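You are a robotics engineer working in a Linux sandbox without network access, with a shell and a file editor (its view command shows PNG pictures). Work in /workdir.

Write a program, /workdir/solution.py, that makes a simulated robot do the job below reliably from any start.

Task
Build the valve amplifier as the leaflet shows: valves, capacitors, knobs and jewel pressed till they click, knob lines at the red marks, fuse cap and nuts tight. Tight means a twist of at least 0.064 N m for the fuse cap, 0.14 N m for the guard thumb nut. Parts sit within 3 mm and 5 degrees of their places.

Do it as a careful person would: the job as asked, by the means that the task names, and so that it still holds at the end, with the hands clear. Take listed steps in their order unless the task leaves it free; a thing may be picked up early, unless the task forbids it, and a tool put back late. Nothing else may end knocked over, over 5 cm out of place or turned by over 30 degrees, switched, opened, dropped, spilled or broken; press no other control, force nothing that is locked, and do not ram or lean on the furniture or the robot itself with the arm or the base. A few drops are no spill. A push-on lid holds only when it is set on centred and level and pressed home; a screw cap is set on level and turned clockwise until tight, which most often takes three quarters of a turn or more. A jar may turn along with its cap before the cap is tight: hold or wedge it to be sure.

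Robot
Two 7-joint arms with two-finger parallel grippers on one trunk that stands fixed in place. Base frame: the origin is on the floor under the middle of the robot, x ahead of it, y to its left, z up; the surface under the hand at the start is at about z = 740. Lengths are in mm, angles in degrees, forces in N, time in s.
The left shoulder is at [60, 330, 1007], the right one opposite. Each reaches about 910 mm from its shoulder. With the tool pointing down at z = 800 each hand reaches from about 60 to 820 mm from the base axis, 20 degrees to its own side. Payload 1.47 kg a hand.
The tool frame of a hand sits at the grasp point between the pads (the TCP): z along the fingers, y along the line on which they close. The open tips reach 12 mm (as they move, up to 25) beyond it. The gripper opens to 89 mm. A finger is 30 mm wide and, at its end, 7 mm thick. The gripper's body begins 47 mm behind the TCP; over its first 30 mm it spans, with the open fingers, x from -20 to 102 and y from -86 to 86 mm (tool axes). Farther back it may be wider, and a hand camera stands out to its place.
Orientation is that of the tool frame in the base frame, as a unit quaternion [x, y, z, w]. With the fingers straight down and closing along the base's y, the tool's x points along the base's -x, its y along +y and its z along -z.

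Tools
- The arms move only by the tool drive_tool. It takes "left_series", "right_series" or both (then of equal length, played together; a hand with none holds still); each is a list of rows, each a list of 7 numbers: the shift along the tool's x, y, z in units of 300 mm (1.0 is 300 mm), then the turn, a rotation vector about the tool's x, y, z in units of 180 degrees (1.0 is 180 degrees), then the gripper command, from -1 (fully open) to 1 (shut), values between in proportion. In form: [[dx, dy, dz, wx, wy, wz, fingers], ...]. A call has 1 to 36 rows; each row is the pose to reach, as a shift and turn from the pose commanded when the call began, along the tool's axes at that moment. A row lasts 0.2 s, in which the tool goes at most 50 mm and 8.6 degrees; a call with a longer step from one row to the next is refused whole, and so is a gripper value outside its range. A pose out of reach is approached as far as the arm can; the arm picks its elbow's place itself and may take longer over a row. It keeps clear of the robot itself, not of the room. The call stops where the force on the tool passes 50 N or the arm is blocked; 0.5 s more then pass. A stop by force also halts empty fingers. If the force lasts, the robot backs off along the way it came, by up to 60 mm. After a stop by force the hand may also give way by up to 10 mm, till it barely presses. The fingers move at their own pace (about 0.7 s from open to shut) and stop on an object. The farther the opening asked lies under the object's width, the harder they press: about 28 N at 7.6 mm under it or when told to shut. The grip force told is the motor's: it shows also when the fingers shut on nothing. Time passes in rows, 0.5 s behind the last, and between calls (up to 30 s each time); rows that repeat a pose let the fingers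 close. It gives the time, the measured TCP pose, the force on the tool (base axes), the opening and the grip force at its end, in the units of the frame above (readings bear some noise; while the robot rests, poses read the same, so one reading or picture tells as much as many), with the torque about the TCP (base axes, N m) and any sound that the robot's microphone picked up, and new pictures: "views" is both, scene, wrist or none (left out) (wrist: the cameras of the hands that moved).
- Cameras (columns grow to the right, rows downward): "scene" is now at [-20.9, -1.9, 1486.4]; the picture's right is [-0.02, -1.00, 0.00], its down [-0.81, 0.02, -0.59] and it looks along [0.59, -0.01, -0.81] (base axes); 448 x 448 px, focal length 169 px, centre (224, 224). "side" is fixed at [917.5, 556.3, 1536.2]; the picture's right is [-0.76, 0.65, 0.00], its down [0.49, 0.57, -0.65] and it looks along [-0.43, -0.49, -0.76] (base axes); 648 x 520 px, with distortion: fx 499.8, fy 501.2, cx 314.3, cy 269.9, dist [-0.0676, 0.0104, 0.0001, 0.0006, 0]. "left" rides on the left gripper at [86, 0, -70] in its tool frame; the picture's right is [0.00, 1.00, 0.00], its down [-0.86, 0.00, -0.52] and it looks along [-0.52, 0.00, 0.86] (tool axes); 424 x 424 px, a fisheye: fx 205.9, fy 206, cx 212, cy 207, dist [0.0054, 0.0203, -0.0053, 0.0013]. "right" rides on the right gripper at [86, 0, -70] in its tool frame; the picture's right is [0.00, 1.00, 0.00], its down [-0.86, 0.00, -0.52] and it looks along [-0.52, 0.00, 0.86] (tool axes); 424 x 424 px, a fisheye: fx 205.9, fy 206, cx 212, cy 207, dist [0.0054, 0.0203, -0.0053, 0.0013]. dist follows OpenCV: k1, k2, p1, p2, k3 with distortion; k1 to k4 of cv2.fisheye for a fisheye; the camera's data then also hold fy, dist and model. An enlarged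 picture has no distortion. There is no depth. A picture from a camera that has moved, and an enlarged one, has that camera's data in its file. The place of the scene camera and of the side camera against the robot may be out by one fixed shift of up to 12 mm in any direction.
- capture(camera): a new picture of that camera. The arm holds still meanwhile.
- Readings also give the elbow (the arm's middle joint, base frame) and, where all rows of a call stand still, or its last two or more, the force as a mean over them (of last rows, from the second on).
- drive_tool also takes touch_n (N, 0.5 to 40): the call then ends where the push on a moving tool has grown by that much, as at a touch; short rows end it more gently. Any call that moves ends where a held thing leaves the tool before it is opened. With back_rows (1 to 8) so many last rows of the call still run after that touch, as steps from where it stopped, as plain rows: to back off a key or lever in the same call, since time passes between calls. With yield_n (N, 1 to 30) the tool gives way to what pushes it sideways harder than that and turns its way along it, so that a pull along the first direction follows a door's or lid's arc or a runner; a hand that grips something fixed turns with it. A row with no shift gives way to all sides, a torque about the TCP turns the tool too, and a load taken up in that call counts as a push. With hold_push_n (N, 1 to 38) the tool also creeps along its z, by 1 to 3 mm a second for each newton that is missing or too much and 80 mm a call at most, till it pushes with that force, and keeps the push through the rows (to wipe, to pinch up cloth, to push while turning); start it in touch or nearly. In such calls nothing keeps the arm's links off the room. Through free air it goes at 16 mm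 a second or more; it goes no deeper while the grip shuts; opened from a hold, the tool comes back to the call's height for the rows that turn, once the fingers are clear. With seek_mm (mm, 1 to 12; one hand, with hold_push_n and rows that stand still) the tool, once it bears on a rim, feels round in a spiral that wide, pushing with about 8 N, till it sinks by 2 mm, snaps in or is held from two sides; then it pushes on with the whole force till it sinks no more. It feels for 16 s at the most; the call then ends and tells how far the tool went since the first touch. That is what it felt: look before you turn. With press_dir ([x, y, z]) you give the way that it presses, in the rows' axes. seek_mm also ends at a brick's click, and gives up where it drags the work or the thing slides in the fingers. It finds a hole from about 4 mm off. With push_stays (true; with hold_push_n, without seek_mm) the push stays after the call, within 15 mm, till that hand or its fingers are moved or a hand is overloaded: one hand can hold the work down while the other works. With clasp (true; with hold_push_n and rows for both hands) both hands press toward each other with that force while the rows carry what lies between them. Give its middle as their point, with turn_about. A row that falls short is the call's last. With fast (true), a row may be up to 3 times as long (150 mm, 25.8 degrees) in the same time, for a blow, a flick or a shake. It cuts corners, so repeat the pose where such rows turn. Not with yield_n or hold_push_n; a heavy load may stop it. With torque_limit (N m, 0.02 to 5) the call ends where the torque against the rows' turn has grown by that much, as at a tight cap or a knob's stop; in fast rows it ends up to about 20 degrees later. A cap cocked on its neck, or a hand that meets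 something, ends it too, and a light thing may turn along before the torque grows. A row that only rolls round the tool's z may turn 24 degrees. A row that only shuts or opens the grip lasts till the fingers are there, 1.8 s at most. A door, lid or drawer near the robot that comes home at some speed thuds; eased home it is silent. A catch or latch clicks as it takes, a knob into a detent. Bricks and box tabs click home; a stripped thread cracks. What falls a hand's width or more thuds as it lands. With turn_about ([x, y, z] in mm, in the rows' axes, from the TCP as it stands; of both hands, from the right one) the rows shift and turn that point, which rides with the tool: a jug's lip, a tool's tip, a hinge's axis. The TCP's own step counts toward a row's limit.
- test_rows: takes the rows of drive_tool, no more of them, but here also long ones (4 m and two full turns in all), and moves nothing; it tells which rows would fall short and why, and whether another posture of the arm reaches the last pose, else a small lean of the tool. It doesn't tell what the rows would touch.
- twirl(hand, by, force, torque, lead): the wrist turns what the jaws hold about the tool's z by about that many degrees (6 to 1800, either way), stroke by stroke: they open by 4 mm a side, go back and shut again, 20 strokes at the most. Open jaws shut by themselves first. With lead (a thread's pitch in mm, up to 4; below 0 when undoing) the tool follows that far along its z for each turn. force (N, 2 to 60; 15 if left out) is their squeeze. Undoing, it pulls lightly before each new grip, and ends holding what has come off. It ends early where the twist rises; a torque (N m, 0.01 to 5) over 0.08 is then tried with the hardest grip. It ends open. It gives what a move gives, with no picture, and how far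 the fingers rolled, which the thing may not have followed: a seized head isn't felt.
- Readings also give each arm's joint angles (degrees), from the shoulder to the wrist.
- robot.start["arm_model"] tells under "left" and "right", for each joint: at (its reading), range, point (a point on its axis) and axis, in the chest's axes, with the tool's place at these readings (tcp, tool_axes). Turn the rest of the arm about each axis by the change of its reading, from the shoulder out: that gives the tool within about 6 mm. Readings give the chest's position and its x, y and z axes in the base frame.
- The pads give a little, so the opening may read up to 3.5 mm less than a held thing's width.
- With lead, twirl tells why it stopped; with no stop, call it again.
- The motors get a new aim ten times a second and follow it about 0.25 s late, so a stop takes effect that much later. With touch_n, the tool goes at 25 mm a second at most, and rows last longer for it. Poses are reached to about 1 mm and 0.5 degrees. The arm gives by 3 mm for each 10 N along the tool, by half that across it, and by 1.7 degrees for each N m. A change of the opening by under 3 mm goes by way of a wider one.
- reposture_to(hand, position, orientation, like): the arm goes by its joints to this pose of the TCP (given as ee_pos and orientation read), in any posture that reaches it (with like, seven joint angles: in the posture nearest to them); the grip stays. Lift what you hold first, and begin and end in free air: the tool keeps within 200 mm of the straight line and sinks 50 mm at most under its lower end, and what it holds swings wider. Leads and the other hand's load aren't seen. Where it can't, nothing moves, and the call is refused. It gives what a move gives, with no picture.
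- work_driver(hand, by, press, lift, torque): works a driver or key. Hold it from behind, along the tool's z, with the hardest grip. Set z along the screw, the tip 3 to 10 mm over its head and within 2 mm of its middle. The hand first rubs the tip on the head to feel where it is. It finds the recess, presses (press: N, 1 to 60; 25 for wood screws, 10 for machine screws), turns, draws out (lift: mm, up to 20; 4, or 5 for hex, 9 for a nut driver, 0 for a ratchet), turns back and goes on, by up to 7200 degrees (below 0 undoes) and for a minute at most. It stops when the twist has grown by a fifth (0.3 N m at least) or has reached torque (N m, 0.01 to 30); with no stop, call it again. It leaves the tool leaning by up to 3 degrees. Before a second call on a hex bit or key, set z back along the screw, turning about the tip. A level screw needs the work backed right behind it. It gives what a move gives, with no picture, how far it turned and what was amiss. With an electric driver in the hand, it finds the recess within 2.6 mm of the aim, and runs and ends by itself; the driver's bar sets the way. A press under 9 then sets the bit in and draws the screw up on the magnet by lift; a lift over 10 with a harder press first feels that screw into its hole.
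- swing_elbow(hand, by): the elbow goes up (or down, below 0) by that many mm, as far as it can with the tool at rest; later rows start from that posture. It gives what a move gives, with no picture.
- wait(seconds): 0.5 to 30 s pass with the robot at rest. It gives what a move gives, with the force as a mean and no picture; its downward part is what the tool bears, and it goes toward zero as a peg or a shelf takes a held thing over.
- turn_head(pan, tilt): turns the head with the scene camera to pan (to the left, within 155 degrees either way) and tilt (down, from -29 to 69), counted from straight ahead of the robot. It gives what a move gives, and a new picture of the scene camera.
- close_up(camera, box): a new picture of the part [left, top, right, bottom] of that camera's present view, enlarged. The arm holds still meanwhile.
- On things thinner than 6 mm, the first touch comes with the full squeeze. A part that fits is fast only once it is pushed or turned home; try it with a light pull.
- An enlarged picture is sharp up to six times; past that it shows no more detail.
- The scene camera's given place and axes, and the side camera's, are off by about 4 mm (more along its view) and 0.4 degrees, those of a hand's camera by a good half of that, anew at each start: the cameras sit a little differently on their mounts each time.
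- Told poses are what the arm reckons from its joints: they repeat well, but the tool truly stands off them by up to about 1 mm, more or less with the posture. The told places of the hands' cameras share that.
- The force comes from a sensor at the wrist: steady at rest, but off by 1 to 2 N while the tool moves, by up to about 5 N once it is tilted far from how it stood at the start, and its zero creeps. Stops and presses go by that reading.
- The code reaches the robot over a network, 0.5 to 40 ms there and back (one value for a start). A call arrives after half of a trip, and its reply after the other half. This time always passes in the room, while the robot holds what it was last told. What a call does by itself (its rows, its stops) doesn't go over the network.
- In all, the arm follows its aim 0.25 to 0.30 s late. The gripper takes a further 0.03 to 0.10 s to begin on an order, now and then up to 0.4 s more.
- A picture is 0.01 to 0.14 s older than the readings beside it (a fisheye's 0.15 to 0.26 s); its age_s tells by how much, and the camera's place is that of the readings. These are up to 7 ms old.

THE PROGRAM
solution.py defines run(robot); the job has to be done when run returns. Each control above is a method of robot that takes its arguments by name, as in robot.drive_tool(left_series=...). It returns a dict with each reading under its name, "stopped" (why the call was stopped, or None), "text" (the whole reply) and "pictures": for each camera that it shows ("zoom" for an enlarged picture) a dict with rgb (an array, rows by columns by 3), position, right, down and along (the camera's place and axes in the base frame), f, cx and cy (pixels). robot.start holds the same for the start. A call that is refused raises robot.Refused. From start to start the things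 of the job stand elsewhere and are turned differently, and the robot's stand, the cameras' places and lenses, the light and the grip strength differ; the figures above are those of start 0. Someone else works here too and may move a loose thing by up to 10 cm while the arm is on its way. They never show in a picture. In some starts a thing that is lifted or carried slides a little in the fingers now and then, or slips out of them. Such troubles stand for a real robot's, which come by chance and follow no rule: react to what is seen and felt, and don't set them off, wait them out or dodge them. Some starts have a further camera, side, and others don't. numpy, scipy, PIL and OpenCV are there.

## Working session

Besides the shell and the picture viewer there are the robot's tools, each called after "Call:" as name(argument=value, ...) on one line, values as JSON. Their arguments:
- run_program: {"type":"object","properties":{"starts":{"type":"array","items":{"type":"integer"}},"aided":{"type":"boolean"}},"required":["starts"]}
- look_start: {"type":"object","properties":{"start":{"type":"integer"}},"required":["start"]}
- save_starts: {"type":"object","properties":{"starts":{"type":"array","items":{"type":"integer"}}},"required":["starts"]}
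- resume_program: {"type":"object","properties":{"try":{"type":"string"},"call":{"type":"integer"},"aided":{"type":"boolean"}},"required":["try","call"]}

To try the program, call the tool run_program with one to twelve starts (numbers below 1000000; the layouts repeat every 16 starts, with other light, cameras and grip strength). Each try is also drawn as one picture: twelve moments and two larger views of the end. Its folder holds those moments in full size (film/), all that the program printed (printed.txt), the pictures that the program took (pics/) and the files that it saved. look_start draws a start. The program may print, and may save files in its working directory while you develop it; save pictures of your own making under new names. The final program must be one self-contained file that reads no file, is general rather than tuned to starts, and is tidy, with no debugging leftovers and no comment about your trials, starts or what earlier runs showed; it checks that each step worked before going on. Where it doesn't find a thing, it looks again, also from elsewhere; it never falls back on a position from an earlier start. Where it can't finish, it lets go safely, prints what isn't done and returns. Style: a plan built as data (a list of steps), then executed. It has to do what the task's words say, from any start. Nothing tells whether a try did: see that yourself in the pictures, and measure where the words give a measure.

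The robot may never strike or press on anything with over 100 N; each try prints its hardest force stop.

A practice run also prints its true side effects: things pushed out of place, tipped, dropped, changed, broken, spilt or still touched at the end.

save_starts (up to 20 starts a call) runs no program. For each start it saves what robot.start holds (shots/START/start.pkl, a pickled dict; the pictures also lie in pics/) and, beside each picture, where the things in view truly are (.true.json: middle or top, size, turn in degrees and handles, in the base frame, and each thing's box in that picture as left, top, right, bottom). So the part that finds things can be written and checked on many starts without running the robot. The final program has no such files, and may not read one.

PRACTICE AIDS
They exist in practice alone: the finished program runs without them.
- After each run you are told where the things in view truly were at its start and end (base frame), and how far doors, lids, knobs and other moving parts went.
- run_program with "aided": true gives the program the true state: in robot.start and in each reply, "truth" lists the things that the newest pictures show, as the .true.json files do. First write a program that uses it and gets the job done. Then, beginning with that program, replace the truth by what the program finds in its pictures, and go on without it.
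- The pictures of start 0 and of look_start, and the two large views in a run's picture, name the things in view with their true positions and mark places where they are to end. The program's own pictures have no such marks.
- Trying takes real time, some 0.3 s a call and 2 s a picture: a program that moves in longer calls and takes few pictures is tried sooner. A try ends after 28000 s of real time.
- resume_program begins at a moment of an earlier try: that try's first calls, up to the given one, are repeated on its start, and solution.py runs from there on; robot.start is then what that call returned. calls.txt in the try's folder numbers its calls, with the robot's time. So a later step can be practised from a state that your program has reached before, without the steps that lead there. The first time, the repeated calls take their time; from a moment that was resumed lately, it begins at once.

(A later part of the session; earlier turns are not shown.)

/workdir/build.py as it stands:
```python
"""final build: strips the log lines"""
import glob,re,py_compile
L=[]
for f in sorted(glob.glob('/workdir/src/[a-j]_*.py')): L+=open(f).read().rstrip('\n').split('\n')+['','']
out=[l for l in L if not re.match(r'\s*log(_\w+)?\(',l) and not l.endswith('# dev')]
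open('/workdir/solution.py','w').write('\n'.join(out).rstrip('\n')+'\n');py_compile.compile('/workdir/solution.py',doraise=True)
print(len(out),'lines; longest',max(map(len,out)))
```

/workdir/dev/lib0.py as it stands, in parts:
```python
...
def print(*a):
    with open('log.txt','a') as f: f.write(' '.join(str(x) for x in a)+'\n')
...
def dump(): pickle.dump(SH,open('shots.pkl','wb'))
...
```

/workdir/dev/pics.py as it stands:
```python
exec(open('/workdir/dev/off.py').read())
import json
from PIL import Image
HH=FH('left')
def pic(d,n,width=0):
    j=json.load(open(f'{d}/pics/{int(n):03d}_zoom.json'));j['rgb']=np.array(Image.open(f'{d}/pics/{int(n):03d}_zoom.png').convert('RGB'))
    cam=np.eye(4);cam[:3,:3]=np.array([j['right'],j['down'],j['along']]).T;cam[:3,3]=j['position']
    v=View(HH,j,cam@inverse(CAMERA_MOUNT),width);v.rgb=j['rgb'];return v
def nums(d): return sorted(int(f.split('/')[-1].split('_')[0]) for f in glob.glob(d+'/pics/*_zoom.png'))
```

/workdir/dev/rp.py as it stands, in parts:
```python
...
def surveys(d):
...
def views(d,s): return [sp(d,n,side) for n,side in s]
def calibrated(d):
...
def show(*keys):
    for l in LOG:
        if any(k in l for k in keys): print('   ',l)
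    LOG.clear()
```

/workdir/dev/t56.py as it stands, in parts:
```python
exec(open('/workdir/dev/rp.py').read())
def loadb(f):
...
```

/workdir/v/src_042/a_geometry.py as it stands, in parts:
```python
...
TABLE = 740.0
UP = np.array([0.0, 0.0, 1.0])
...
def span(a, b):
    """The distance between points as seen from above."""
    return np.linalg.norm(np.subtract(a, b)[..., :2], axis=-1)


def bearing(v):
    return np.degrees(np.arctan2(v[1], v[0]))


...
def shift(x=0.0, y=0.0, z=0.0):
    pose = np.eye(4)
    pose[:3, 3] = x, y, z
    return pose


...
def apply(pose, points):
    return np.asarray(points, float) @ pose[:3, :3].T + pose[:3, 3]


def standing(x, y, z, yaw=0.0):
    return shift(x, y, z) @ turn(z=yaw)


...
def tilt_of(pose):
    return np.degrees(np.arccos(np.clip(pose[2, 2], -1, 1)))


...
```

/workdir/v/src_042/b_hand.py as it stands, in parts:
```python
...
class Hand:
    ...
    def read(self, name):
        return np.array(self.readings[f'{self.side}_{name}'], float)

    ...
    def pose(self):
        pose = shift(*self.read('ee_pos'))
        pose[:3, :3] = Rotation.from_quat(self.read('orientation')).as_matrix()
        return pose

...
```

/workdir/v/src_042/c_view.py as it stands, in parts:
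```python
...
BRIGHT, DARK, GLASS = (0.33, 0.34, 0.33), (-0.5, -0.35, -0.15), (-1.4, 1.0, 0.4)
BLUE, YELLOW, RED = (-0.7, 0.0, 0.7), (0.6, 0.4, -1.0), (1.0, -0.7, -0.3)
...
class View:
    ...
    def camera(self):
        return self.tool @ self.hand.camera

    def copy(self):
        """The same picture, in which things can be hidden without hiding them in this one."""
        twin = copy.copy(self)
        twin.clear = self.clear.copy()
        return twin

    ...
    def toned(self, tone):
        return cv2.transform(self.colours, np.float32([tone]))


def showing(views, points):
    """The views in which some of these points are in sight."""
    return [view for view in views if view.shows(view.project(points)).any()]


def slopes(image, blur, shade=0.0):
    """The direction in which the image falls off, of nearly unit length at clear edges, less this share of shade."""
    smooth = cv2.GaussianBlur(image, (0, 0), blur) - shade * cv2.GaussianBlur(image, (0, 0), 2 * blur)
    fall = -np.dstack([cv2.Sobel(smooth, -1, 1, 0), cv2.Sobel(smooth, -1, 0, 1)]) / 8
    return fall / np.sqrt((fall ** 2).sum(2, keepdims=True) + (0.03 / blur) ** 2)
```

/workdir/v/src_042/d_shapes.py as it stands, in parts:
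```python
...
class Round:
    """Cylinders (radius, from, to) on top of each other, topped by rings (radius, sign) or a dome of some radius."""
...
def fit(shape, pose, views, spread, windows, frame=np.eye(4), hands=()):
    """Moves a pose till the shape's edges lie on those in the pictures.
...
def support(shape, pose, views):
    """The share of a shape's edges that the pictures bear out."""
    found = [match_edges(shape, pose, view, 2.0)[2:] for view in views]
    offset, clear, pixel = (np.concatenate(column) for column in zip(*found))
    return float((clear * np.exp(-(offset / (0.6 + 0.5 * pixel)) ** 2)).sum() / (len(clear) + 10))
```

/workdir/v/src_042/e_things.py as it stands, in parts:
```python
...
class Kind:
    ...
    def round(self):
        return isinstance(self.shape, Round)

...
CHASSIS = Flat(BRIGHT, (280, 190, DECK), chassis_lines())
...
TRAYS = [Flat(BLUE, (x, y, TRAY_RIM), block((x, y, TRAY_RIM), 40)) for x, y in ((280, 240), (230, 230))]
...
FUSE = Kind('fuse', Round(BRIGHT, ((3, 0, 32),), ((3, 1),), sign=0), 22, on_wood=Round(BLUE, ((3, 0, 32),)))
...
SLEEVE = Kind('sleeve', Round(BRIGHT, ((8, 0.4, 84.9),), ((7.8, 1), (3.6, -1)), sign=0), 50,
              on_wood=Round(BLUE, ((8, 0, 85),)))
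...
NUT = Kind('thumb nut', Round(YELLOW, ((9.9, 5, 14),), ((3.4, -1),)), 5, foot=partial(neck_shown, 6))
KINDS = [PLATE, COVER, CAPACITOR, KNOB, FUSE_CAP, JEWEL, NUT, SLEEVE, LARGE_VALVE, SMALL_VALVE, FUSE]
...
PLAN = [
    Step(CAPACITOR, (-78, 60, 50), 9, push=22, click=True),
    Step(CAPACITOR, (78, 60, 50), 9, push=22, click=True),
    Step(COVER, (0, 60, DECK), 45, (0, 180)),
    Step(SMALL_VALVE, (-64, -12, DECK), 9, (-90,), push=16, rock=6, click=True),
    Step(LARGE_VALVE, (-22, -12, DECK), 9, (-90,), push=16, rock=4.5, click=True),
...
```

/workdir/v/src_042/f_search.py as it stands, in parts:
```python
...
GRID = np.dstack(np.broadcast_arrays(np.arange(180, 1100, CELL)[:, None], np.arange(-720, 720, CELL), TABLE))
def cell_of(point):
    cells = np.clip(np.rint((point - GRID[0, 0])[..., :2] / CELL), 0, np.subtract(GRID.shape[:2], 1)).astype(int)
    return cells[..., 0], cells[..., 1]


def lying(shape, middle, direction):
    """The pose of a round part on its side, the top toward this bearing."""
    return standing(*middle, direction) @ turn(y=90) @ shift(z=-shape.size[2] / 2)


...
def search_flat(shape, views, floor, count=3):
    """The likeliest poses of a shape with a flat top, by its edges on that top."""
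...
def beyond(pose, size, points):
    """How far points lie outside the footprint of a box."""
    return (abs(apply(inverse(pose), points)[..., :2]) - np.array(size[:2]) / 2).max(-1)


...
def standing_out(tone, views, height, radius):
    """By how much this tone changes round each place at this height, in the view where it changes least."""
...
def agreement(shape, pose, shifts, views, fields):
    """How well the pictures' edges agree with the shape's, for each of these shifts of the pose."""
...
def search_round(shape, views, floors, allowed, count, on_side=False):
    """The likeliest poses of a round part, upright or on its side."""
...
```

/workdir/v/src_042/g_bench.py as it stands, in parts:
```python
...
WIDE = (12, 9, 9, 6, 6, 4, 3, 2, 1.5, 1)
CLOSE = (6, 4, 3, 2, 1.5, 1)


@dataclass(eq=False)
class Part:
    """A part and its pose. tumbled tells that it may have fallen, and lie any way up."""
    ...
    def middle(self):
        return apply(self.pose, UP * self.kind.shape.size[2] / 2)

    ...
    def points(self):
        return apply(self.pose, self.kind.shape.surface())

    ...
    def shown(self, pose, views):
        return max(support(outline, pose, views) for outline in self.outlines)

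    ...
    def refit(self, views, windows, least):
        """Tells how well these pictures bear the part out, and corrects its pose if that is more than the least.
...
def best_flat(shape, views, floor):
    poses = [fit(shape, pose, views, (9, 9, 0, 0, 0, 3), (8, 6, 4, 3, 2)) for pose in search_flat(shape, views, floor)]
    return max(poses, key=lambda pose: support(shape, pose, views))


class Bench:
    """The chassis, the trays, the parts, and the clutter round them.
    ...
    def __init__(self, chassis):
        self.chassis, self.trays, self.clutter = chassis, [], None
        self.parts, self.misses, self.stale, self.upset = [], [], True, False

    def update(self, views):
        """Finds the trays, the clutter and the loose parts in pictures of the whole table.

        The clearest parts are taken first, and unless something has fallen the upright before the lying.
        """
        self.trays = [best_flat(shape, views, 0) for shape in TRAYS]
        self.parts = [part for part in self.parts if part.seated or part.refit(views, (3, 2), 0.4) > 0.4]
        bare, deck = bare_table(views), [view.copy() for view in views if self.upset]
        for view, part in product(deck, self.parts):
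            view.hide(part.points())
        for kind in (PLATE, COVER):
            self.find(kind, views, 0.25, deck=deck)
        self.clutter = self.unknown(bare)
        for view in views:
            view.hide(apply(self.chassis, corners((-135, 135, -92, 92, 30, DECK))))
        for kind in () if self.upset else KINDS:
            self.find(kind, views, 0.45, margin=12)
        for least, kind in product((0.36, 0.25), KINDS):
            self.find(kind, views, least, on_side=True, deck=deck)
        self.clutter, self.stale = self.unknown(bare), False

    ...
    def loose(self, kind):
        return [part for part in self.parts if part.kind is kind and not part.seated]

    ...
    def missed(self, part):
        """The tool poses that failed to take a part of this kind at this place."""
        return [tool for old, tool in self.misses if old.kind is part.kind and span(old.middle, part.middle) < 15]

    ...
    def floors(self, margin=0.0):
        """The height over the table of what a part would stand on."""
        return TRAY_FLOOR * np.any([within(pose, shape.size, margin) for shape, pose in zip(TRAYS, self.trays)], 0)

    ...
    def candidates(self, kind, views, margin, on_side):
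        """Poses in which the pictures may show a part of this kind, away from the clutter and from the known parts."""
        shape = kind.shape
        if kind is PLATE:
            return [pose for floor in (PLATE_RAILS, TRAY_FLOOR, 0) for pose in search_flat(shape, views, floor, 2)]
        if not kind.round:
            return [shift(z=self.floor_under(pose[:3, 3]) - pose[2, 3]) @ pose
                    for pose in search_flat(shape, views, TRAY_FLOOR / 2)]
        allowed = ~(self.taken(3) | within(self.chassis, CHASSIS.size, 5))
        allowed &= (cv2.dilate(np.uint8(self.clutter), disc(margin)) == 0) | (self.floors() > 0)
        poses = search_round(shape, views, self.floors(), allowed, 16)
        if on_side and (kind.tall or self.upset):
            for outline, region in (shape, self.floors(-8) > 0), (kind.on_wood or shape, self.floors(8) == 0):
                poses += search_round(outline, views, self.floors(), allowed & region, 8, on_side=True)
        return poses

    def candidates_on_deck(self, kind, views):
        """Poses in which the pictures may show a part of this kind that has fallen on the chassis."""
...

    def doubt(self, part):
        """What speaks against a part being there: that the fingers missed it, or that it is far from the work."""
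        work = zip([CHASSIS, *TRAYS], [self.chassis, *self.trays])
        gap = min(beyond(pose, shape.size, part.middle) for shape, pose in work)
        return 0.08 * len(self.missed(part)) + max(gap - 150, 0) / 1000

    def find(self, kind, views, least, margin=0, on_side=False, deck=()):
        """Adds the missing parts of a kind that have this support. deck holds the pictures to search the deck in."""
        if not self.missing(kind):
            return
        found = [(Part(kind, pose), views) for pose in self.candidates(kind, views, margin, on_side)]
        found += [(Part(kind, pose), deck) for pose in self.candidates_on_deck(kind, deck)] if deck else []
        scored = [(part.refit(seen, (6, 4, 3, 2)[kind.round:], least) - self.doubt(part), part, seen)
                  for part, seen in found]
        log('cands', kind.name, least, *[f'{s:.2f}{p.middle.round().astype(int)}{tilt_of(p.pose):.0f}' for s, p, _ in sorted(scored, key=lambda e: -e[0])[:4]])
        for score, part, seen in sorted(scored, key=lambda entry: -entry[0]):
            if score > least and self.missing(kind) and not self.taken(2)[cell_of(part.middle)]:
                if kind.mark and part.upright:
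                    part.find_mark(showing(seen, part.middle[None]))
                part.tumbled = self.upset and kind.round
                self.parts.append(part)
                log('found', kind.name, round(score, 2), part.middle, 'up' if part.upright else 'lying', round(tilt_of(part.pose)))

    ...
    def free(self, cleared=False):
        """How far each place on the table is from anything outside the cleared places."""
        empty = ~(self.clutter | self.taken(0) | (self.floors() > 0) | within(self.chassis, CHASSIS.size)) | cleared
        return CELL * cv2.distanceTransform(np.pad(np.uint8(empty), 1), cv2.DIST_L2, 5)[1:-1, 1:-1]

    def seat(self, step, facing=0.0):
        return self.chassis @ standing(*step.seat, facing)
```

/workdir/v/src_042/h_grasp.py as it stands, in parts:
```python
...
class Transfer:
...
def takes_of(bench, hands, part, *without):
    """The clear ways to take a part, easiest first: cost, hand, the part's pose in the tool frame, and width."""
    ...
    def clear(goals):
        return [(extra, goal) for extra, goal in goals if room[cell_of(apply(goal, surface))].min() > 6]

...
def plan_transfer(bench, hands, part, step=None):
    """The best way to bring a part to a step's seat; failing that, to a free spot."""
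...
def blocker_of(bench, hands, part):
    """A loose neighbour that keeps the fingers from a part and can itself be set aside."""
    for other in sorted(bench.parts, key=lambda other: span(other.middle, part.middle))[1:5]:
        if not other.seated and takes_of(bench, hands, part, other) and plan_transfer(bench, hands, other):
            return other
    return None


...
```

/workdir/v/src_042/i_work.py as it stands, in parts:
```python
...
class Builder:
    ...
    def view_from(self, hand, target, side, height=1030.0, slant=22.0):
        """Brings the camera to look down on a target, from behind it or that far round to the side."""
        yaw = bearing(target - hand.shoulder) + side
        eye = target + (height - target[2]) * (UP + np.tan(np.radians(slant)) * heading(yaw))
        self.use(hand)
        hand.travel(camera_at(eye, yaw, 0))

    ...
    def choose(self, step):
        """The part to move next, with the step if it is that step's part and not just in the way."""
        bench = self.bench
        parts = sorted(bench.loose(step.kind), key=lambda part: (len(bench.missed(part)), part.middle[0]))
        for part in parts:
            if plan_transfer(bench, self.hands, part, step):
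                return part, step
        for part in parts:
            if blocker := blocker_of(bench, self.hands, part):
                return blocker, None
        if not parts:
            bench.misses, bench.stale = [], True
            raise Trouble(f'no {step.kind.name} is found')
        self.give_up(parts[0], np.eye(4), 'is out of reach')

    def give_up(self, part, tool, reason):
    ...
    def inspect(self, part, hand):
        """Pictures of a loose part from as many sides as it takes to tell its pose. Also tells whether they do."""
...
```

View /workdir/v/a106.png

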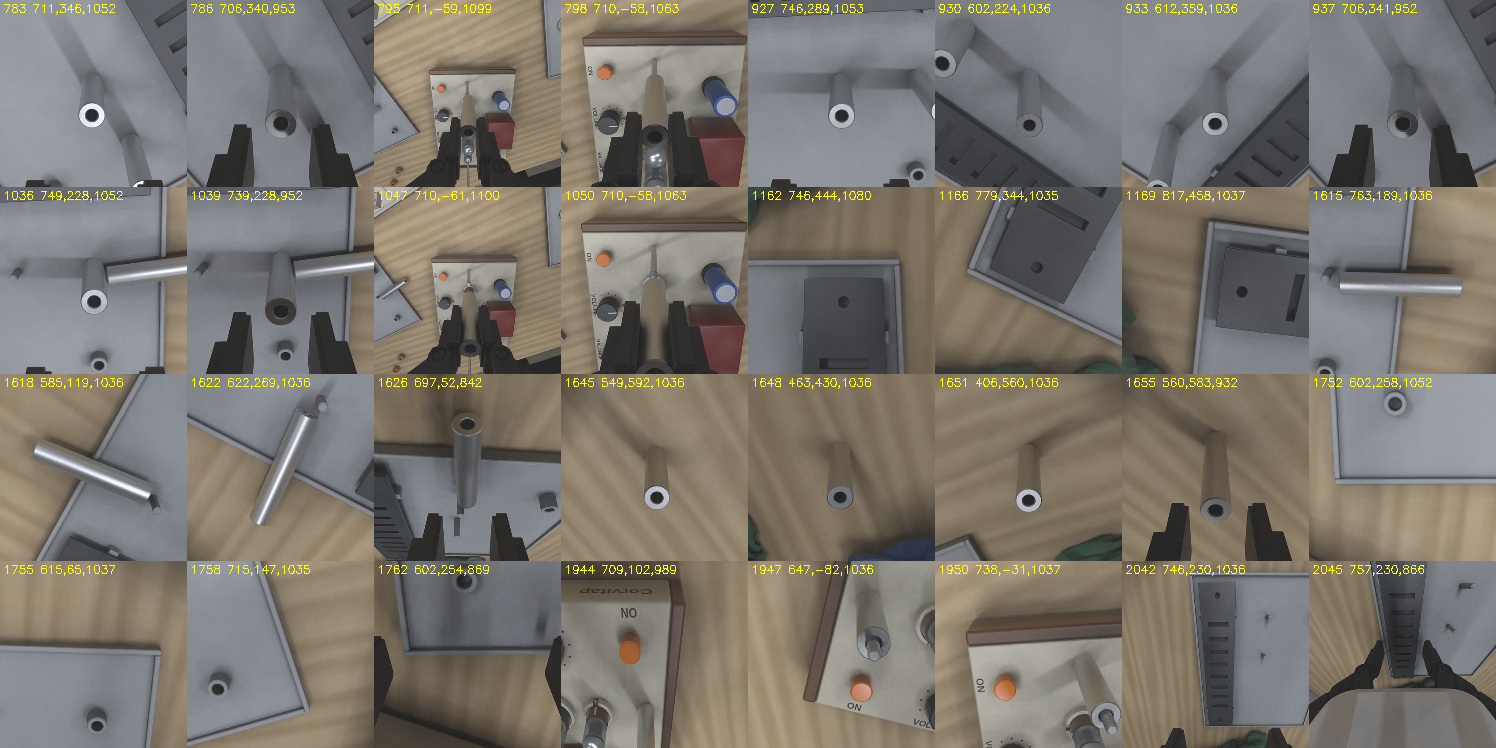

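View /workdir/v/a104.png

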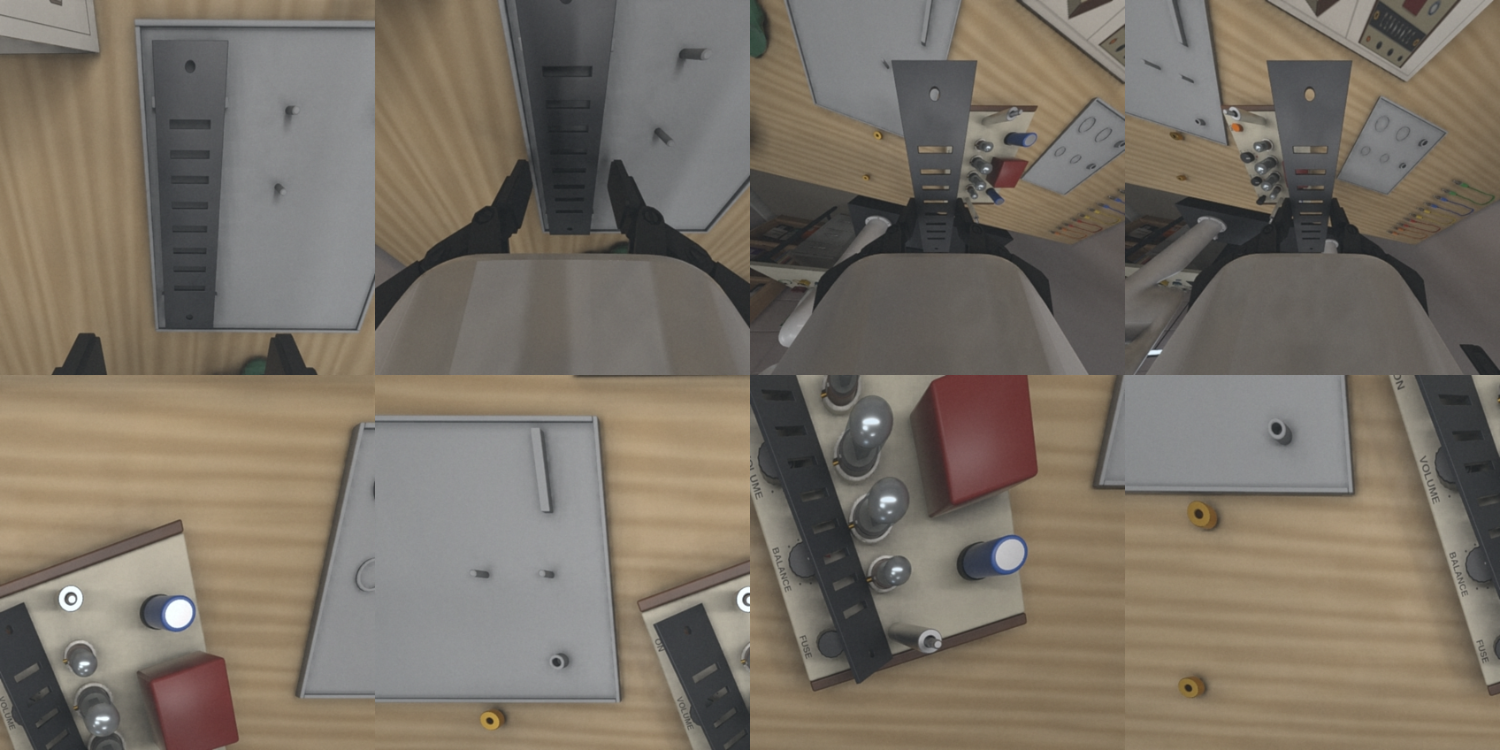

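```bash
cd /workdir && cat > dev/t58.py <<'E'
exec(open('/workdir/dev/rp.py').read())
d='runs/042_start106';calibrated(d);S={s[0][0]:s for s in surveys(d)}
for n in map(int,sys.argv[1:]):
    t0=time.time();V=views(d,S[n]);ch=fit(CHASSIS,standing(541,7,740,156),V,(3,3,0,0,0,1),CLOSE);B=Bench(ch);B.upset=True
    B.parts=[Part(st.kind,B.seat(st,st.facings[0]),True) for st in PLAN[:13]]
    B.parts+=[Part(NUT,shift(426,356,740)),Part(NUT,shift(465,308,740))]
    B.update([v.copy() for v in V]);print(n,time.time()-t0);show('sleeve')
    pickle.dump((B.chassis,B.trays,[(KINDS.index(p.kind),p.pose,p.seated) for p in B.parts],B.clutter),open(f'v/b106_{n}.pkl','wb'))
    for p in B.loose(SLEEVE): print(p.middle,bearing(p.pose[:3,2]),tilt_of(p.pose),[(round(t[0]),t[1].side) for t in takes_of(B,H,p)][:5],bool(plan_transfer(B,H,p,PLAN[13])),flush=True)
    print('clutter at',B.clutter[cell_of(np.array([513,577,0]))],B.free()[cell_of(np.array([513,577,0]))])
    if n>1600:
        W=sorted(V,key=lambda v:span(v.camera[:3,3],np.array([513,577,0])))[:4];W=showing(V,np.array([[513,577,748.]]))[:4]
        for dirn in range(0,180,30):
            p=Part(SLEEVE,lying(SLEEVE.shape,np.array([513,577,748]),dirn));print(dirn,round(p.refit(W,WIDE,0),2),p.middle.round(),round(bearing(p.pose[:3,2])),end='; ')
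        cv2.imwrite(f'v/a106_{n}.png',np.hstack([cv2.resize(v.rgb[...,::-1],(375,375)) for v in W]))
E
(OMP_NUM_THREADS=1 python3 dev/t58.py 1075 1174 > v/r1.txt 2>&1 &); OMP_NUM_THREADS=1 python3 dev/t58.py 1665 1768 > v/r2.txt 2>&1; sleep 3; cat v/r1.txt v/r2.txt
```

```text
1075 24.586032152175903
    cands sleeve 0.36 0.40[644 -97 792]90 0.36[ 565 -442  754]90 0.36[677 174 757]90 0.35[789 219 754]90
    found sleeve 0.4 [644.32 -97.17 792.28] lying 90
[644.32 -97.17 792.28] 65.6345835717494 90.40825402729246 [] False
clutter at False 42.0
1174 22.823341608047485
    cands sleeve 0.36 0.41[471 -31 797]90 0.38[593 -53 797]90 0.35[ 651 -643  748]90 0.34[ 651 -643  748]90
    found sleeve 0.41 [470.68 -30.62 797.01] lying 90
[470.68 -30.62 797.01] -31.280947338667307 90.00000000024214 [] False
clutter at False 42.0
1665 24.73085045814514
    cands sleeve 0.36 0.38[644 -98 793]91 0.37[644 -97 793]91 0.36[ 564 -441  754]90 0.34[789 219 754]90
    found sleeve 0.38 [644.03 -97.51 793.06] lying 91
[644.03 -97.51 793.06] 65.42184877653702 90.9060546384455 [(22, 'right'), (25, 'right')] True
clutter at False 39.0
0 0.18 [514. 577. 748.] -5; 30 0.16 [511. 578. 748.] 30; 60 0.49 [515. 576. 745.] 97; 90 0.67 [514. 576. 748.] 99; 120 0.31 [511. 580. 748.] 114; 150 0.19 [515. 580. 748.] 136; 1768 23.29045009613037
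    cands sleeve 0.36 0.42[470 -32 797]90 0.38[426 -37 790]97 0.38[714 411 754]90 0.35[783 408 754]90
    found sleeve 0.42 [470.09 -31.57 796.99] lying 90
[470.09 -31.57 796.99] -33.0535177226179 89.9999999991879 [] False
clutter at False 39.5907
0 0.17 [514. 582. 748.] 177; 30 0.19 [512. 580. 748.] 34; 60 0.27 [513. 579. 741.] 93; 90 0.34 [516. 580. 748.] 100; 120 0.34 [516. 579. 748.] 100; 150 0.2 [515. 576. 748.] 149; 
```

View /workdir/v/a106_1665.png

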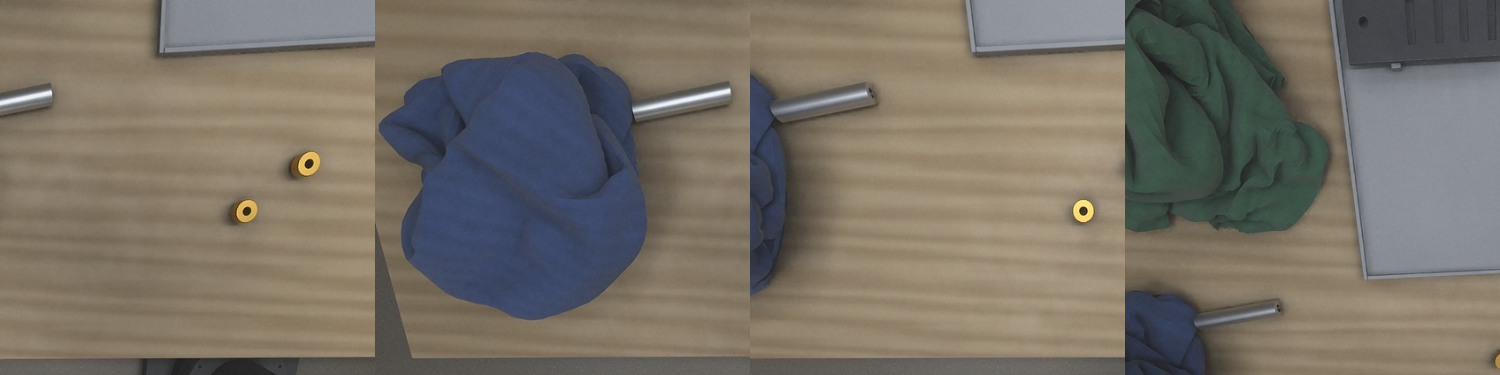

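```bash
cd /workdir && python3 - <<'E'
p='src/g_bench.py';s=open(p).read()
s=s.replace('''CLOSE = (6, 4, 3, 2, 1.5, 1)
''','''CLOSE = (6, 4, 3, 2, 1.5, 1)
FAINT = 0.25
''')
s=s.replace('''        self.chassis, self.trays, self.clutter = chassis, [], None
''','''        self.chassis, self.trays, self.clutter, self.first_views = chassis, [], None, None
''')
s=s.replace('''        self.trays = [best_flat(shape, views, 0) for shape in TRAYS]
''','''        self.trays, self.first_views = [best_flat(shape, views, 0) for shape in TRAYS], self.first_views or views
''')
s=s.replace("self.find(kind, views, 0.25, deck=deck)","self.find(kind, views, FAINT, deck=deck)").replace("product((0.36, 0.25), KINDS)","product((0.36, FAINT), KINDS)")
old=s[s.index("            for outline, region in (shape, self.floors(-8) > 0)"):s.index("        return poses\n\n    def candidates_on_deck")]
new='''            count, overlap = (32, 8) if self.upset else (8, -8)
            for outline, region in (shape, self.floors(overlap) > 0), (kind.on_wood or shape, self.floors(-overlap) == 0):
                poses += search_round(outline, views, self.floors(), allowed & region, count, on_side=True)
'''
new=new.replace('''            for outline, region in (shape, self.floors(overlap) > 0), (kind.on_wood or shape, self.floors(-overlap) == 0):
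''','''            regions = self.floors(overlap) > 0, self.floors(-overlap) == 0
            for outline, region in zip((shape, kind.on_wood or shape), regions):
''')
s=s.replace(old,new)
old=s[s.index("    def doubt(self, part):"):s.index("    def find(self, kind")]
new='''    def merit(self, part, shown):
        """How much speaks for a part that the pictures bear out this well.

        Against it speak that the fingers missed it and that it is far from the work. After a fall, so does
        a place that looked much the same at first, and the deck, where many edges mislead.
        """
        work = zip([CHASSIS, *TRAYS], [self.chassis, *self.trays])
        gaps = [beyond(pose, shape.size, part.middle) for shape, pose in work]
        merit = shown - 0.08 * len(self.missed(part)) - max(min(gaps) - 150, 0) / 1000
        if self.upset and merit > FAINT and part.kind.round:
            before = part.shown(part.pose, showing(self.first_views, part.points()) or self.first_views[:1])
            merit -= (merit - FAINT) * (0.55 if gaps[0] < 5 else np.clip(1.4 * before / shown - 0.5, 0, 0.7))
        return merit

'''
s=s.replace(old,new)
s=s.replace("(part.refit(seen, (6, 4, 3, 2)[kind.round:], least) - self.doubt(part), part, seen)","(self.merit(part, part.refit(seen, (6, 4, 3, 2)[kind.round:], least)), part, seen)")
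open(p,'w').write(s)
p='dev/t58.py';s=open(p).read()
s=s.replace("B.upset=True\n","B.upset=True;B.first_views=views(d,S[6])\n").replace("if n>1600:","if 0:")
open(p,'w').write(s)
E
grep -n "def showing" -A8 src/c_view.py; (OMP_NUM_THREADS=1 python3 dev/t58.py 1075 1174 > v/r1.txt 2>&1 &); OMP_NUM_THREADS=1 python3 dev/t58.py 1665 1768 > v/r2.txt 2>&1; sleep 3; cat v/r1.txt v/r2.txt
```

```text
55:def showing(views, points):
56-    """The views in which some of these points are in sight."""
57-    return [view for view in views if view.shows(view.project(points)).any()]
58-
59-
60-def slopes(image, blur, shade=0.0):
61-    """The direction in which the image falls off, of nearly unit length at clear edges, less this share of shade."""
62-    smooth = cv2.GaussianBlur(image, (0, 0), blur) - shade * cv2.GaussianBlur(image, (0, 0), 2 * blur)
63-    fall = -np.dstack([cv2.Sobel(smooth, -1, 1, 0), cv2.Sobel(smooth, -1, 0, 1)]) / 8
1075 36.65309739112854
    cands sleeve 0.36 0.37[677 174 757]90 0.36[677 174 757]90 0.35[675 174 754]90 0.35[675 174 754]90
    found sleeve 0.37 [676.63 174.37 757.39] lying 90
[676.63 174.37 757.39] 93.27113350045516 90.45511283308058 [(2, 'left'), (2, 'left'), (2, 'left'), (3, 'left'), (3, 'left')] True
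clutter at False 42.0
1174 35.17075562477112
    cands sleeve 0.36 0.41[679 175 759]92 0.34[559 404 754]90 0.34[559 404 754]90 0.33[594 441 754]90
    found sleeve 0.41 [678.52 175.16 759.25] lying 92
[678.52 175.16 759.25] -80.7029675267046 92.42174698857671 [(2, 'left'), (2, 'left'), (2, 'left'), (3, 'left'), (3, 'left')] True
clutter at False 42.0
1665 61.1465585231781
    cands sleeve 0.36 0.31[644 -98 793]91 0.31[783 411 754]90 0.30[603 174 754]90 0.30[644 -97 793]91
    cands sleeve 0.25 0.32[604 177 754]90 0.31[644 -98 793]91 0.31[604 177 754]90 0.30[644 -97 793]91
    found sleeve 0.32 [603.82 176.73 753.94] lying 90
[603.82 176.73 753.94] 2.477947453500385 89.99999999644098 [(7, 'left'), (7, 'left'), (7, 'left'), (7, 'left'), (7, 'left')] True
clutter at False 39.0
1768 58.586639165878296
    cands sleeve 0.36 0.35[782 415 754]90 0.35[782 415 754]90 0.33[558 405 754]90 0.32[470 -32 797]90
    cands sleeve 0.25 0.35[782 415 754]90 0.35[782 415 754]90 0.32[470 -32 797]90 0.31[794 225 754]90
    found sleeve 0.35 [781.71 414.54 753.99] lying 90
[781.71 414.54 753.99] -87.67293891576496 89.99999999729155 [] False
clutter at False 39.5907
```

```bash
cd /workdir && cat > dev/t59.py <<'E'
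exec(open('/workdir/dev/rp.py').read())
d='runs/042_start106';calibrated(d);S={s[0][0]:s for s in surveys(d)}
for n in map(int,sys.argv[1:]):
    V=views(d,S[n]);m=np.array([514,576,748.]);sh=SLEEVE.on_wood;c=cell_of(m)
    so=standing_out(sh.tone,V,3+8,11);print(n,'standing',so[c[0]-2:c[0]+3,c[1]].round(2),[round(float(standing_out(sh.tone,[v],11,11)[c]),2) for v in showing(V,m[None])])
    near=showing(V,m[None]);fields={view: slopes(view.toned(sh.tone), 1.5 * view.f / (view.camera[2, 3] - TABLE), 0.9) for view in near}
    g=np.array(list(product(range(-6,7,3),range(-6,7,3),[0])),float)
    print([(dr,round(agreement(sh,lying(sh,m,dr),g,near,fields).max(),2)) for dr in (90,99,105)])
    p=Part(SLEEVE,lying(sh,m,99));print(p.refit(V,(4,3,2),.3),[round(p.shown(p.pose,[v]),2) for v in showing(V,p.points())])
    al=np.ones(GRID.shape[:2],bool);al[:,:c[1]-60]=False
    print([(apply(q,42*UP)[:2].round().tolist(),round(bearing(q[:3,2]))) for q in search_round(sh,V,0*al,al,8,True)])
E
(OMP_NUM_THREADS=1 python3 dev/t59.py 1665 > v/r1.txt 2>&1 &); OMP_NUM_THREADS=1 python3 dev/t59.py 1768; sleep 1; cat v/r1.txt
```

```text
1768 standing [0.23 0.22 0.22 0.22 0.22] [0.23, 0.25, 0.22]
[(90, np.float64(0.09)), (99, np.float64(0.13)), (105, np.float64(0.1))]
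0.5015615823282503 [0.48, 0.48, 0.42, 0.47]
[([783.0, 414.0], 90), ([783.0, 414.0], -90), ([590.0, 441.0], 0), ([592.0, 441.0], 180), ([789.0, 660.0], 135), ([789.0, 660.0], -45), ([732.0, 447.0], 180), ([732.0, 447.0], 0)]
1665 standing [0.21 0.21 0.2  0.2  0.21] [0.21, 0.21, 0.23, 0.23, 0.2, 0.2]
[(90, np.float64(0.06)), (99, np.float64(0.09)), (105, np.float64(0.09))]
0.5960161994436343 [0.55, 0.65, 0.62, 0.38, 0.37, 0.49]
[([590.0, 441.0], 0), ([592.0, 441.0], 180), ([783.0, 412.0], -90), ([783.0, 410.0], 90), ([728.0, 447.0], 0), ([730.0, 447.0], 180), ([783.0, 402.0], -90), ([783.0, 402.0], 90)]
```

```bash
cd /workdir && sed -n 60,67p src/c_view.py; cat > dev/t59.py <<'E'
exec(open('/workdir/dev/rp.py').read())
d='runs/042_start106';calibrated(d);S={s[0][0]:s for s in surveys(d)}
for n in map(int,sys.argv[1:]):
  V=views(d,S[n]);m=np.array([514,576,748.]);c=cell_of(m);near=showing(V,m[None])
  for name,sh in (('glass8',Round(GLASS,((8,0,85),))),('glass7',Round(GLASS,((7,0,85),))),('glass6',Round(GLASS,((6,0,85),))),('blue6',Round(BLUE,((6,0,85),))),('2blue7',Round((-1.4,0,1.4),((7,0,85),))),('2blue8',Round((-1.4,0,1.4),((8,0,85),))),('shape',SLEEVE.shape)):
    so=standing_out(sh.tone,near,3+8,11)
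    fields={view: slopes(view.toned(sh.tone), 1.5 * view.f / (view.camera[2, 3] - TABLE), 0.9) for view in near}
    g=np.array(list(product(range(-6,7,3),range(-6,7,3),[0])),float)
    p=fit(sh,lying(sh,m,99),near,(5,5,.15,0,0,8),(4,3,2))
    print(n,name,round(so[c],2),[(dr,round(float(agreement(sh,lying(sh,m,dr),g,near,fields).max()),2)) for dr in (90,99,105)],round(support(sh,p,near),2))
E
(OMP_NUM_THREADS=1 python3 dev/t59.py 1665 > v/r1.txt 2>&1 &); OMP_NUM_THREADS=1 python3 dev/t59.py 1768; sleep 1; cat v/r1.txt
```

```text
def slopes(image, blur, shade=0.0):
    """The direction in which the image falls off, of nearly unit length at clear edges, less this share of shade."""
    smooth = cv2.GaussianBlur(image, (0, 0), blur) - shade * cv2.GaussianBlur(image, (0, 0), 2 * blur)
    fall = -np.dstack([cv2.Sobel(smooth, -1, 1, 0), cv2.Sobel(smooth, -1, 0, 1)]) / 8
    return fall / np.sqrt((fall ** 2).sum(2, keepdims=True) + (0.03 / blur) ** 2)


1768 glass8 0.24 [(90, 0.1), (99, 0.14), (105, 0.11)] 0.33
1768 glass7 0.24 [(90, 0.12), (99, 0.19), (105, 0.13)] 0.37
1768 glass6 0.24 [(90, 0.13), (99, 0.24), (105, 0.15)] 0.48
1768 blue6 0.22 [(90, 0.13), (99, 0.22), (105, 0.13)] 0.48
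1768 2blue7 0.43 [(90, 0.17), (99, 0.27), (105, 0.18)] 0.38
1768 2blue8 0.43 [(90, 0.14), (99, 0.19), (105, 0.16)] 0.36
1768 shape 0.41 [(90, 0.26), (99, 0.34), (105, 0.29)] 0.5
1665 glass8 0.23 [(90, 0.07), (99, 0.1), (105, 0.09)] 0.31
1665 glass7 0.23 [(90, 0.08), (99, 0.16), (105, 0.13)] 0.39
1665 glass6 0.23 [(90, 0.09), (99, 0.25), (105, 0.17)] 0.48
1665 blue6 0.2 [(90, 0.09), (99, 0.22), (105, 0.16)] 0.49
1665 2blue7 0.4 [(90, 0.12), (99, 0.24), (105, 0.18)] 0.4
1665 2blue8 0.4 [(90, 0.1), (99, 0.15), (105, 0.14)] 0.33
1665 shape 0.72 [(90, 0.29), (99, 0.36), (105, 0.31)] 0.6
```

```bash
cd /workdir && python3 - <<'E'
p='src/g_bench.py';s=open(p).read()
old=s[s.index("            count, overlap = (32, 8)"):s.index("        return poses\n\n    def candidates_on_deck")]
new='''            on_tray, count = self.floors(-8) > 0, 20 if self.upset else 8
            searches = [(shape, on_tray), (kind.on_wood or shape, self.floors(8) == 0)]
            for outline, region in searches + [(shape, ~on_tray)] * self.upset:
                poses += search_round(outline, views, self.floors(), allowed & region, count, on_side=True)
'''
s=s.replace(old,new);open(p,'w').write(s)
E
(OMP_NUM_THREADS=1 python3 dev/t58.py 1075 1768 > v/r1.txt 2>&1 &); OMP_NUM_THREADS=1 python3 dev/t58.py 1665 1857 > v/r2.txt 2>&1; sleep 3; cat v/r1.txt v/r2.txt; python3 - <<'E'
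exec(open('/workdir/dev/rp.py').read())
for n in 102,105,107,109:
    d=f'runs/042_start{n}';S=surveys(d);print(d,[(s[0][0],s[-1][0],len(s)) for s in S])
E
```

```text
1075 49.848896980285645
    cands sleeve 0.36 0.37[677 174 757]90 0.36[677 174 757]90 0.36[677 174 757]90 0.35[675 180 754]90
    found sleeve 0.37 [676.63 174.37 757.39] lying 90
[676.63 174.37 757.39] 93.27113350045516 90.45511283308058 [(2, 'left'), (2, 'left'), (2, 'left'), (3, 'left'), (3, 'left')] True
clutter at False 42.0
1768 47.20585536956787
    cands sleeve 0.36 0.40[518 578 748]90 0.38[520 578 748]90 0.37[510 576 748]90 0.32[470 -32 797]90
    found sleeve 0.4 [518.49 577.68 747.99] lying 90
[518.49 577.68 747.99] -86.25249331233371 90.00000000035352 [(4, 'left'), (4, 'left'), (6, 'left'), (6, 'left'), (6, 'left')] True
clutter at False 0.0
1665 50.34983444213867
    cands sleeve 0.36 0.46[516 577 748]90 0.43[515 577 745]97 0.40[511 576 748]90 0.39[511 576 748]90
    found sleeve 0.46 [515.52 577.41 748.02] lying 90
[515.52 577.41 748.02] -83.07103348281737 90.00000000493834 [(3, 'left'), (4, 'left'), (5, 'left'), (6, 'left'), (6, 'left')] True
clutter at False 0.0
1857 47.08721399307251
    cands sleeve 0.36 0.43[516 578 742]95 0.40[516 576 748]90 0.34[510 576 748]90 0.32[291 100 748]90
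    found sleeve 0.43 [515.95 578.31 742.4 ] lying 95
[515.95 578.31 742.4 ] 98.05093108100192 94.52574120416338 [(6, 'left'), (6, 'left'), (7, 'left'), (7, 'left'), (7, 'left')] True
clutter at False 0.0
runs/042_start102 [(6, 87, 36), (386, 471, 48)]
runs/042_start105 [(6, 86, 36)]
runs/042_start107 [(6, 86, 36), (331, 416, 48), (448, 533, 48), (628, 712, 48), (1153, 1236, 48), (1517, 1601, 48)]
runs/042_start109 [(6, 85, 36), (592, 676, 48), (979, 1062, 48)]
```

```bash
cd /workdir && python3 - <<'E'
p='src/i_work.py';s=open(p).read()
s=s.replace('''            if blocker := blocker_of(bench, self.hands, part):
                return blocker, None
''','''            if blocker := blocker_of(bench, self.hands, part):
                if part.tumbled:
                    hand = min(self.hands, key=lambda hand: span(hand.shoulder, part.middle))
                    self.view_from(hand, part.middle, 0)
                    self.inspect(part, hand)
                return blocker, None
''')
open(p,'w').write(s)
E
cat > dev/t60.py <<'E'
exec(open('/workdir/dev/rp.py').read())
for a in sys.argv[1:]:
    r,*ns=a.split(':');d=f'runs/042_start{r}';ch=calibrated(d);S={s[0][0]:s for s in surveys(d)}
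    B=Bench(ch);B.update(views(d,S[6]));LOG.clear();B.upset=True
    for n in map(int,ns):
        t0=time.time();V=views(d,S[n])
        B.chassis=max([fit(CHASSIS,p,V,(9,9,0,0,0,3),WIDE) for p in [B.chassis,*search_flat(CHASSIS,V,0)[:2]]],key=lambda p:support(CHASSIS,p,V))
        B.parts=[p for p in B.parts if not p.seated];k=0
        for st in PLAN[:12]:
            pose=B.seat(st,st.facings[0])
            if st.kind is not FUSE and support(st.kind.shape,pose,showing(V,pose[None,:3,3]))<.3: break
            k+=1
        B.parts+=[Part(st.kind,B.seat(st,st.facings[0]),True) for st in PLAN[:k]]
        if r=='102': B.parts=[p for p in B.parts if span(p.middle,np.array([783,-310,0]))>20]
        B.update(V);print(r,n,'step',k,len(B.parts),round(time.time()-t0));show('cands','found');sys.stdout.flush()
E
(OMP_NUM_THREADS=1 timeout 280 python3 dev/t60.py 107:331:448:628 109:592 > v/r1.txt 2>&1 &); OMP_NUM_THREADS=1 timeout 280 python3 dev/t60.py 104:321:714 102:386 > v/r2.txt 2>&1; while pgrep -f t60.py >/dev/null; do sleep 1; done; cat v/r1.txt v/r2.txt
```

```text
107 331 step 6 49 139
    cands knob 0.36 0.70[ 659 -132  755]0 0.52[ 725 -131  762]85 0.52[ 725 -131  762]85 0.47[ 658 -130  759]90
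    found knob 0.7 [ 658.91 -131.74  754.92] up 0
    cands large valve 0.36 0.57[ 699 -121  760]90 0.47[ 699 -122  760]89 0.42[ 659 -109  760]90 0.41[ 750 -140  760]90
    found large valve 0.57 [ 699.48 -121.47  759.99] lying 90
    found large valve 0.42 [ 658.81 -108.9   759.99] lying 90
    found large valve 0.41 [ 749.86 -139.78  759.97] lying 90
    cands large valve 0.25 0.34[ 652 -172  760]90 0.33[ 851 -137  760]90 0.33[ 851 -140  760]90 0.33[ 652 -182  760]90
    found large valve 0.34 [ 651.79 -172.18  760.01] lying 90
    found large valve 0.33 [ 851.42 -136.79  760.02] lying 90
    found large valve 0.3 [916.98 -60.1  753.99] lying 90
    found large valve 0.29 [776.11 331.71 782.81] up 0
    found large valve 0.29 [ 626.96 -173.12  754.  ] lying 90
    found large valve 0.28 [404.45  33.86 776.79] up 0
    found large valve 0.28 [608.88 -73.89 803.  ] lying 90
    found large valve 0.27 [416.45 -12.05 776.8 ] up 0
    found large valve 0.27 [ 649.43 -242.41  760.  ] lying 90
    found large valve 0.27 [ 849.56 -199.21  760.  ] lying 90
    found large valve 0.27 [892.3  480.52 753.99] lying 90
    found large valve 0.27 [ 781.01 -217.81  759.99] lying 90
    found large valve 0.27 [797.9  495.59 760.01] lying 90
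    found large valve 0.27 [ 623.69 -275.49  754.  ] lying 90
    found large valve 0.27 [655.04 478.51 760.01] lying 90
    found large valve 0.26 [902.52 349.46 754.01] lying 90
    found large valve 0.26 [590.54 -44.92 803.  ] lying 90
    found large valve 0.26 [663.05 265.15 760.  ] lying 90
    found large valve 0.26 [635.43 349.1  754.  ] lying 90
    found large valve 0.26 [452.42  24.24 803.  ] lying 90
    found large valve 0.26 [683.96   5.41 825.8 ] up 0
    found large valve 0.26 [633.01 414.74 754.  ] lying 90
    found large valve 0.25 [ 845.89 -307.11  760.  ] lying 90
    found large valve 0.25 [661.06 318.17 760.  ] lying 90
    found large valve 0.25 [657.71 404.33 760.01] lying 90
    found large valve 0.25 [ 810.8  -348.18  753.97] lying 90
    found large valve 0.25 [846.83 533.65 753.97] lying 90
    found large valve 0.25 [617.19 -18.26 802.99] lying 90
107 448 step 4 17 58
    cands large valve 0.36 0.67[ 498 -152  754]90 0.67[ 498 -152  754]90 0.67[ 498 -152  754]90 0.66[ 498 -152  754]90
    found large valve 0.67 [ 498.25 -151.88  753.96] lying 90
104 321 step 4 17 60
    cands large valve 0.36 0.64[ 656 -141  777]0 0.35[ 620 -281  783]0 0.32[460 -39 803]90 0.31[ 624 -150  754]90
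    found large valve 0.64 [ 655.56 -140.92  776.85] up 0
104 714 step 10 17 6
102 386 step 5 17 63
    cands large valve 0.36 0.63[ 437 -507  754]90 0.62[ 437 -507  754]90 0.54[ 447 -522  754]90 0.52[ 447 -522  754]90
    found large valve 0.63 [ 437.34 -507.35  753.99] lying 90
```

```bash
cd /workdir && python3 build.py && python3 -c "import solution" && cp solution.py v/final_043.py && cp -r src v/src_043 && diff v/final_042.py solution.py; grep -n "open(\|truth\|pickle\|debug" solution.py
```

```text
1850 lines; longest 120
873a874
> FAINT = 0.25
976c977
<         self.chassis, self.trays, self.clutter = chassis, [], None
---
>         self.chassis, self.trays, self.clutter, self.first_views = chassis, [], None, None
984c985
<         self.trays = [best_flat(shape, views, 0) for shape in TRAYS]
---
>         self.trays, self.first_views = [best_flat(shape, views, 0) for shape in TRAYS], self.first_views or views
990c991
<             self.find(kind, views, 0.25, deck=deck)
---
>             self.find(kind, views, FAINT, deck=deck)
996c997
<         for least, kind in product((0.36, 0.25), KINDS):
---
>         for least, kind in product((0.36, FAINT), KINDS):
1050,1051c1051,1054
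<             for outline, region in (shape, self.floors(-8) > 0), (kind.on_wood or shape, self.floors(8) == 0):
<                 poses += search_round(outline, views, self.floors(), allowed & region, 8, on_side=True)
---
>             on_tray, count = self.floors(-8) > 0, 20 if self.upset else 8
>             searches = [(shape, on_tray), (kind.on_wood or shape, self.floors(8) == 0)]
>             for outline, region in searches + [(shape, ~on_tray)] * self.upset:
>                 poses += search_round(outline, views, self.floors(), allowed & region, count, on_side=True)
1063,1064c1066,1071
<     def doubt(self, part):
<         """What speaks against a part being there: that the fingers missed it, or that it is far from the work."""
---
>     def merit(self, part, shown):
>         """How much speaks for a part that the pictures bear out this well.
> 
>         Against it speak that the fingers missed it and that it is far from the work. After a fall, so does
>         a place that looked much the same at first, and the deck, where many edges mislead.
>         """
1066,1067c1073,1078
<         gap = min(beyond(pose, shape.size, part.middle) for shape, pose in work)
<         return 0.08 * len(self.missed(part)) + max(gap - 150, 0) / 1000
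---
>         gaps = [beyond(pose, shape.size, part.middle) for shape, pose in work]
>         merit = shown - 0.08 * len(self.missed(part)) - max(min(gaps) - 150, 0) / 1000
>         if self.upset and merit > FAINT and part.kind.round:
>             before = part.shown(part.pose, showing(self.first_views, part.points()) or self.first_views[:1])
>             merit -= (merit - FAINT) * (0.55 if gaps[0] < 5 else np.clip(1.4 * before / shown - 0.5, 0, 0.7))
>         return merit
1075c1086
<         scored = [(part.refit(seen, (6, 4, 3, 2)[kind.round:], least) - self.doubt(part), part, seen)
---
>         scored = [(self.merit(part, part.refit(seen, (6, 4, 3, 2)[kind.round:], least)), part, seen)
1554a1566,1569
>                 if part.tumbled:
>                     hand = min(self.hands, key=lambda hand: span(hand.shoulder, part.middle))
>                     self.view_from(hand, part.middle, 0)
>                     self.inspect(part, hand)
```

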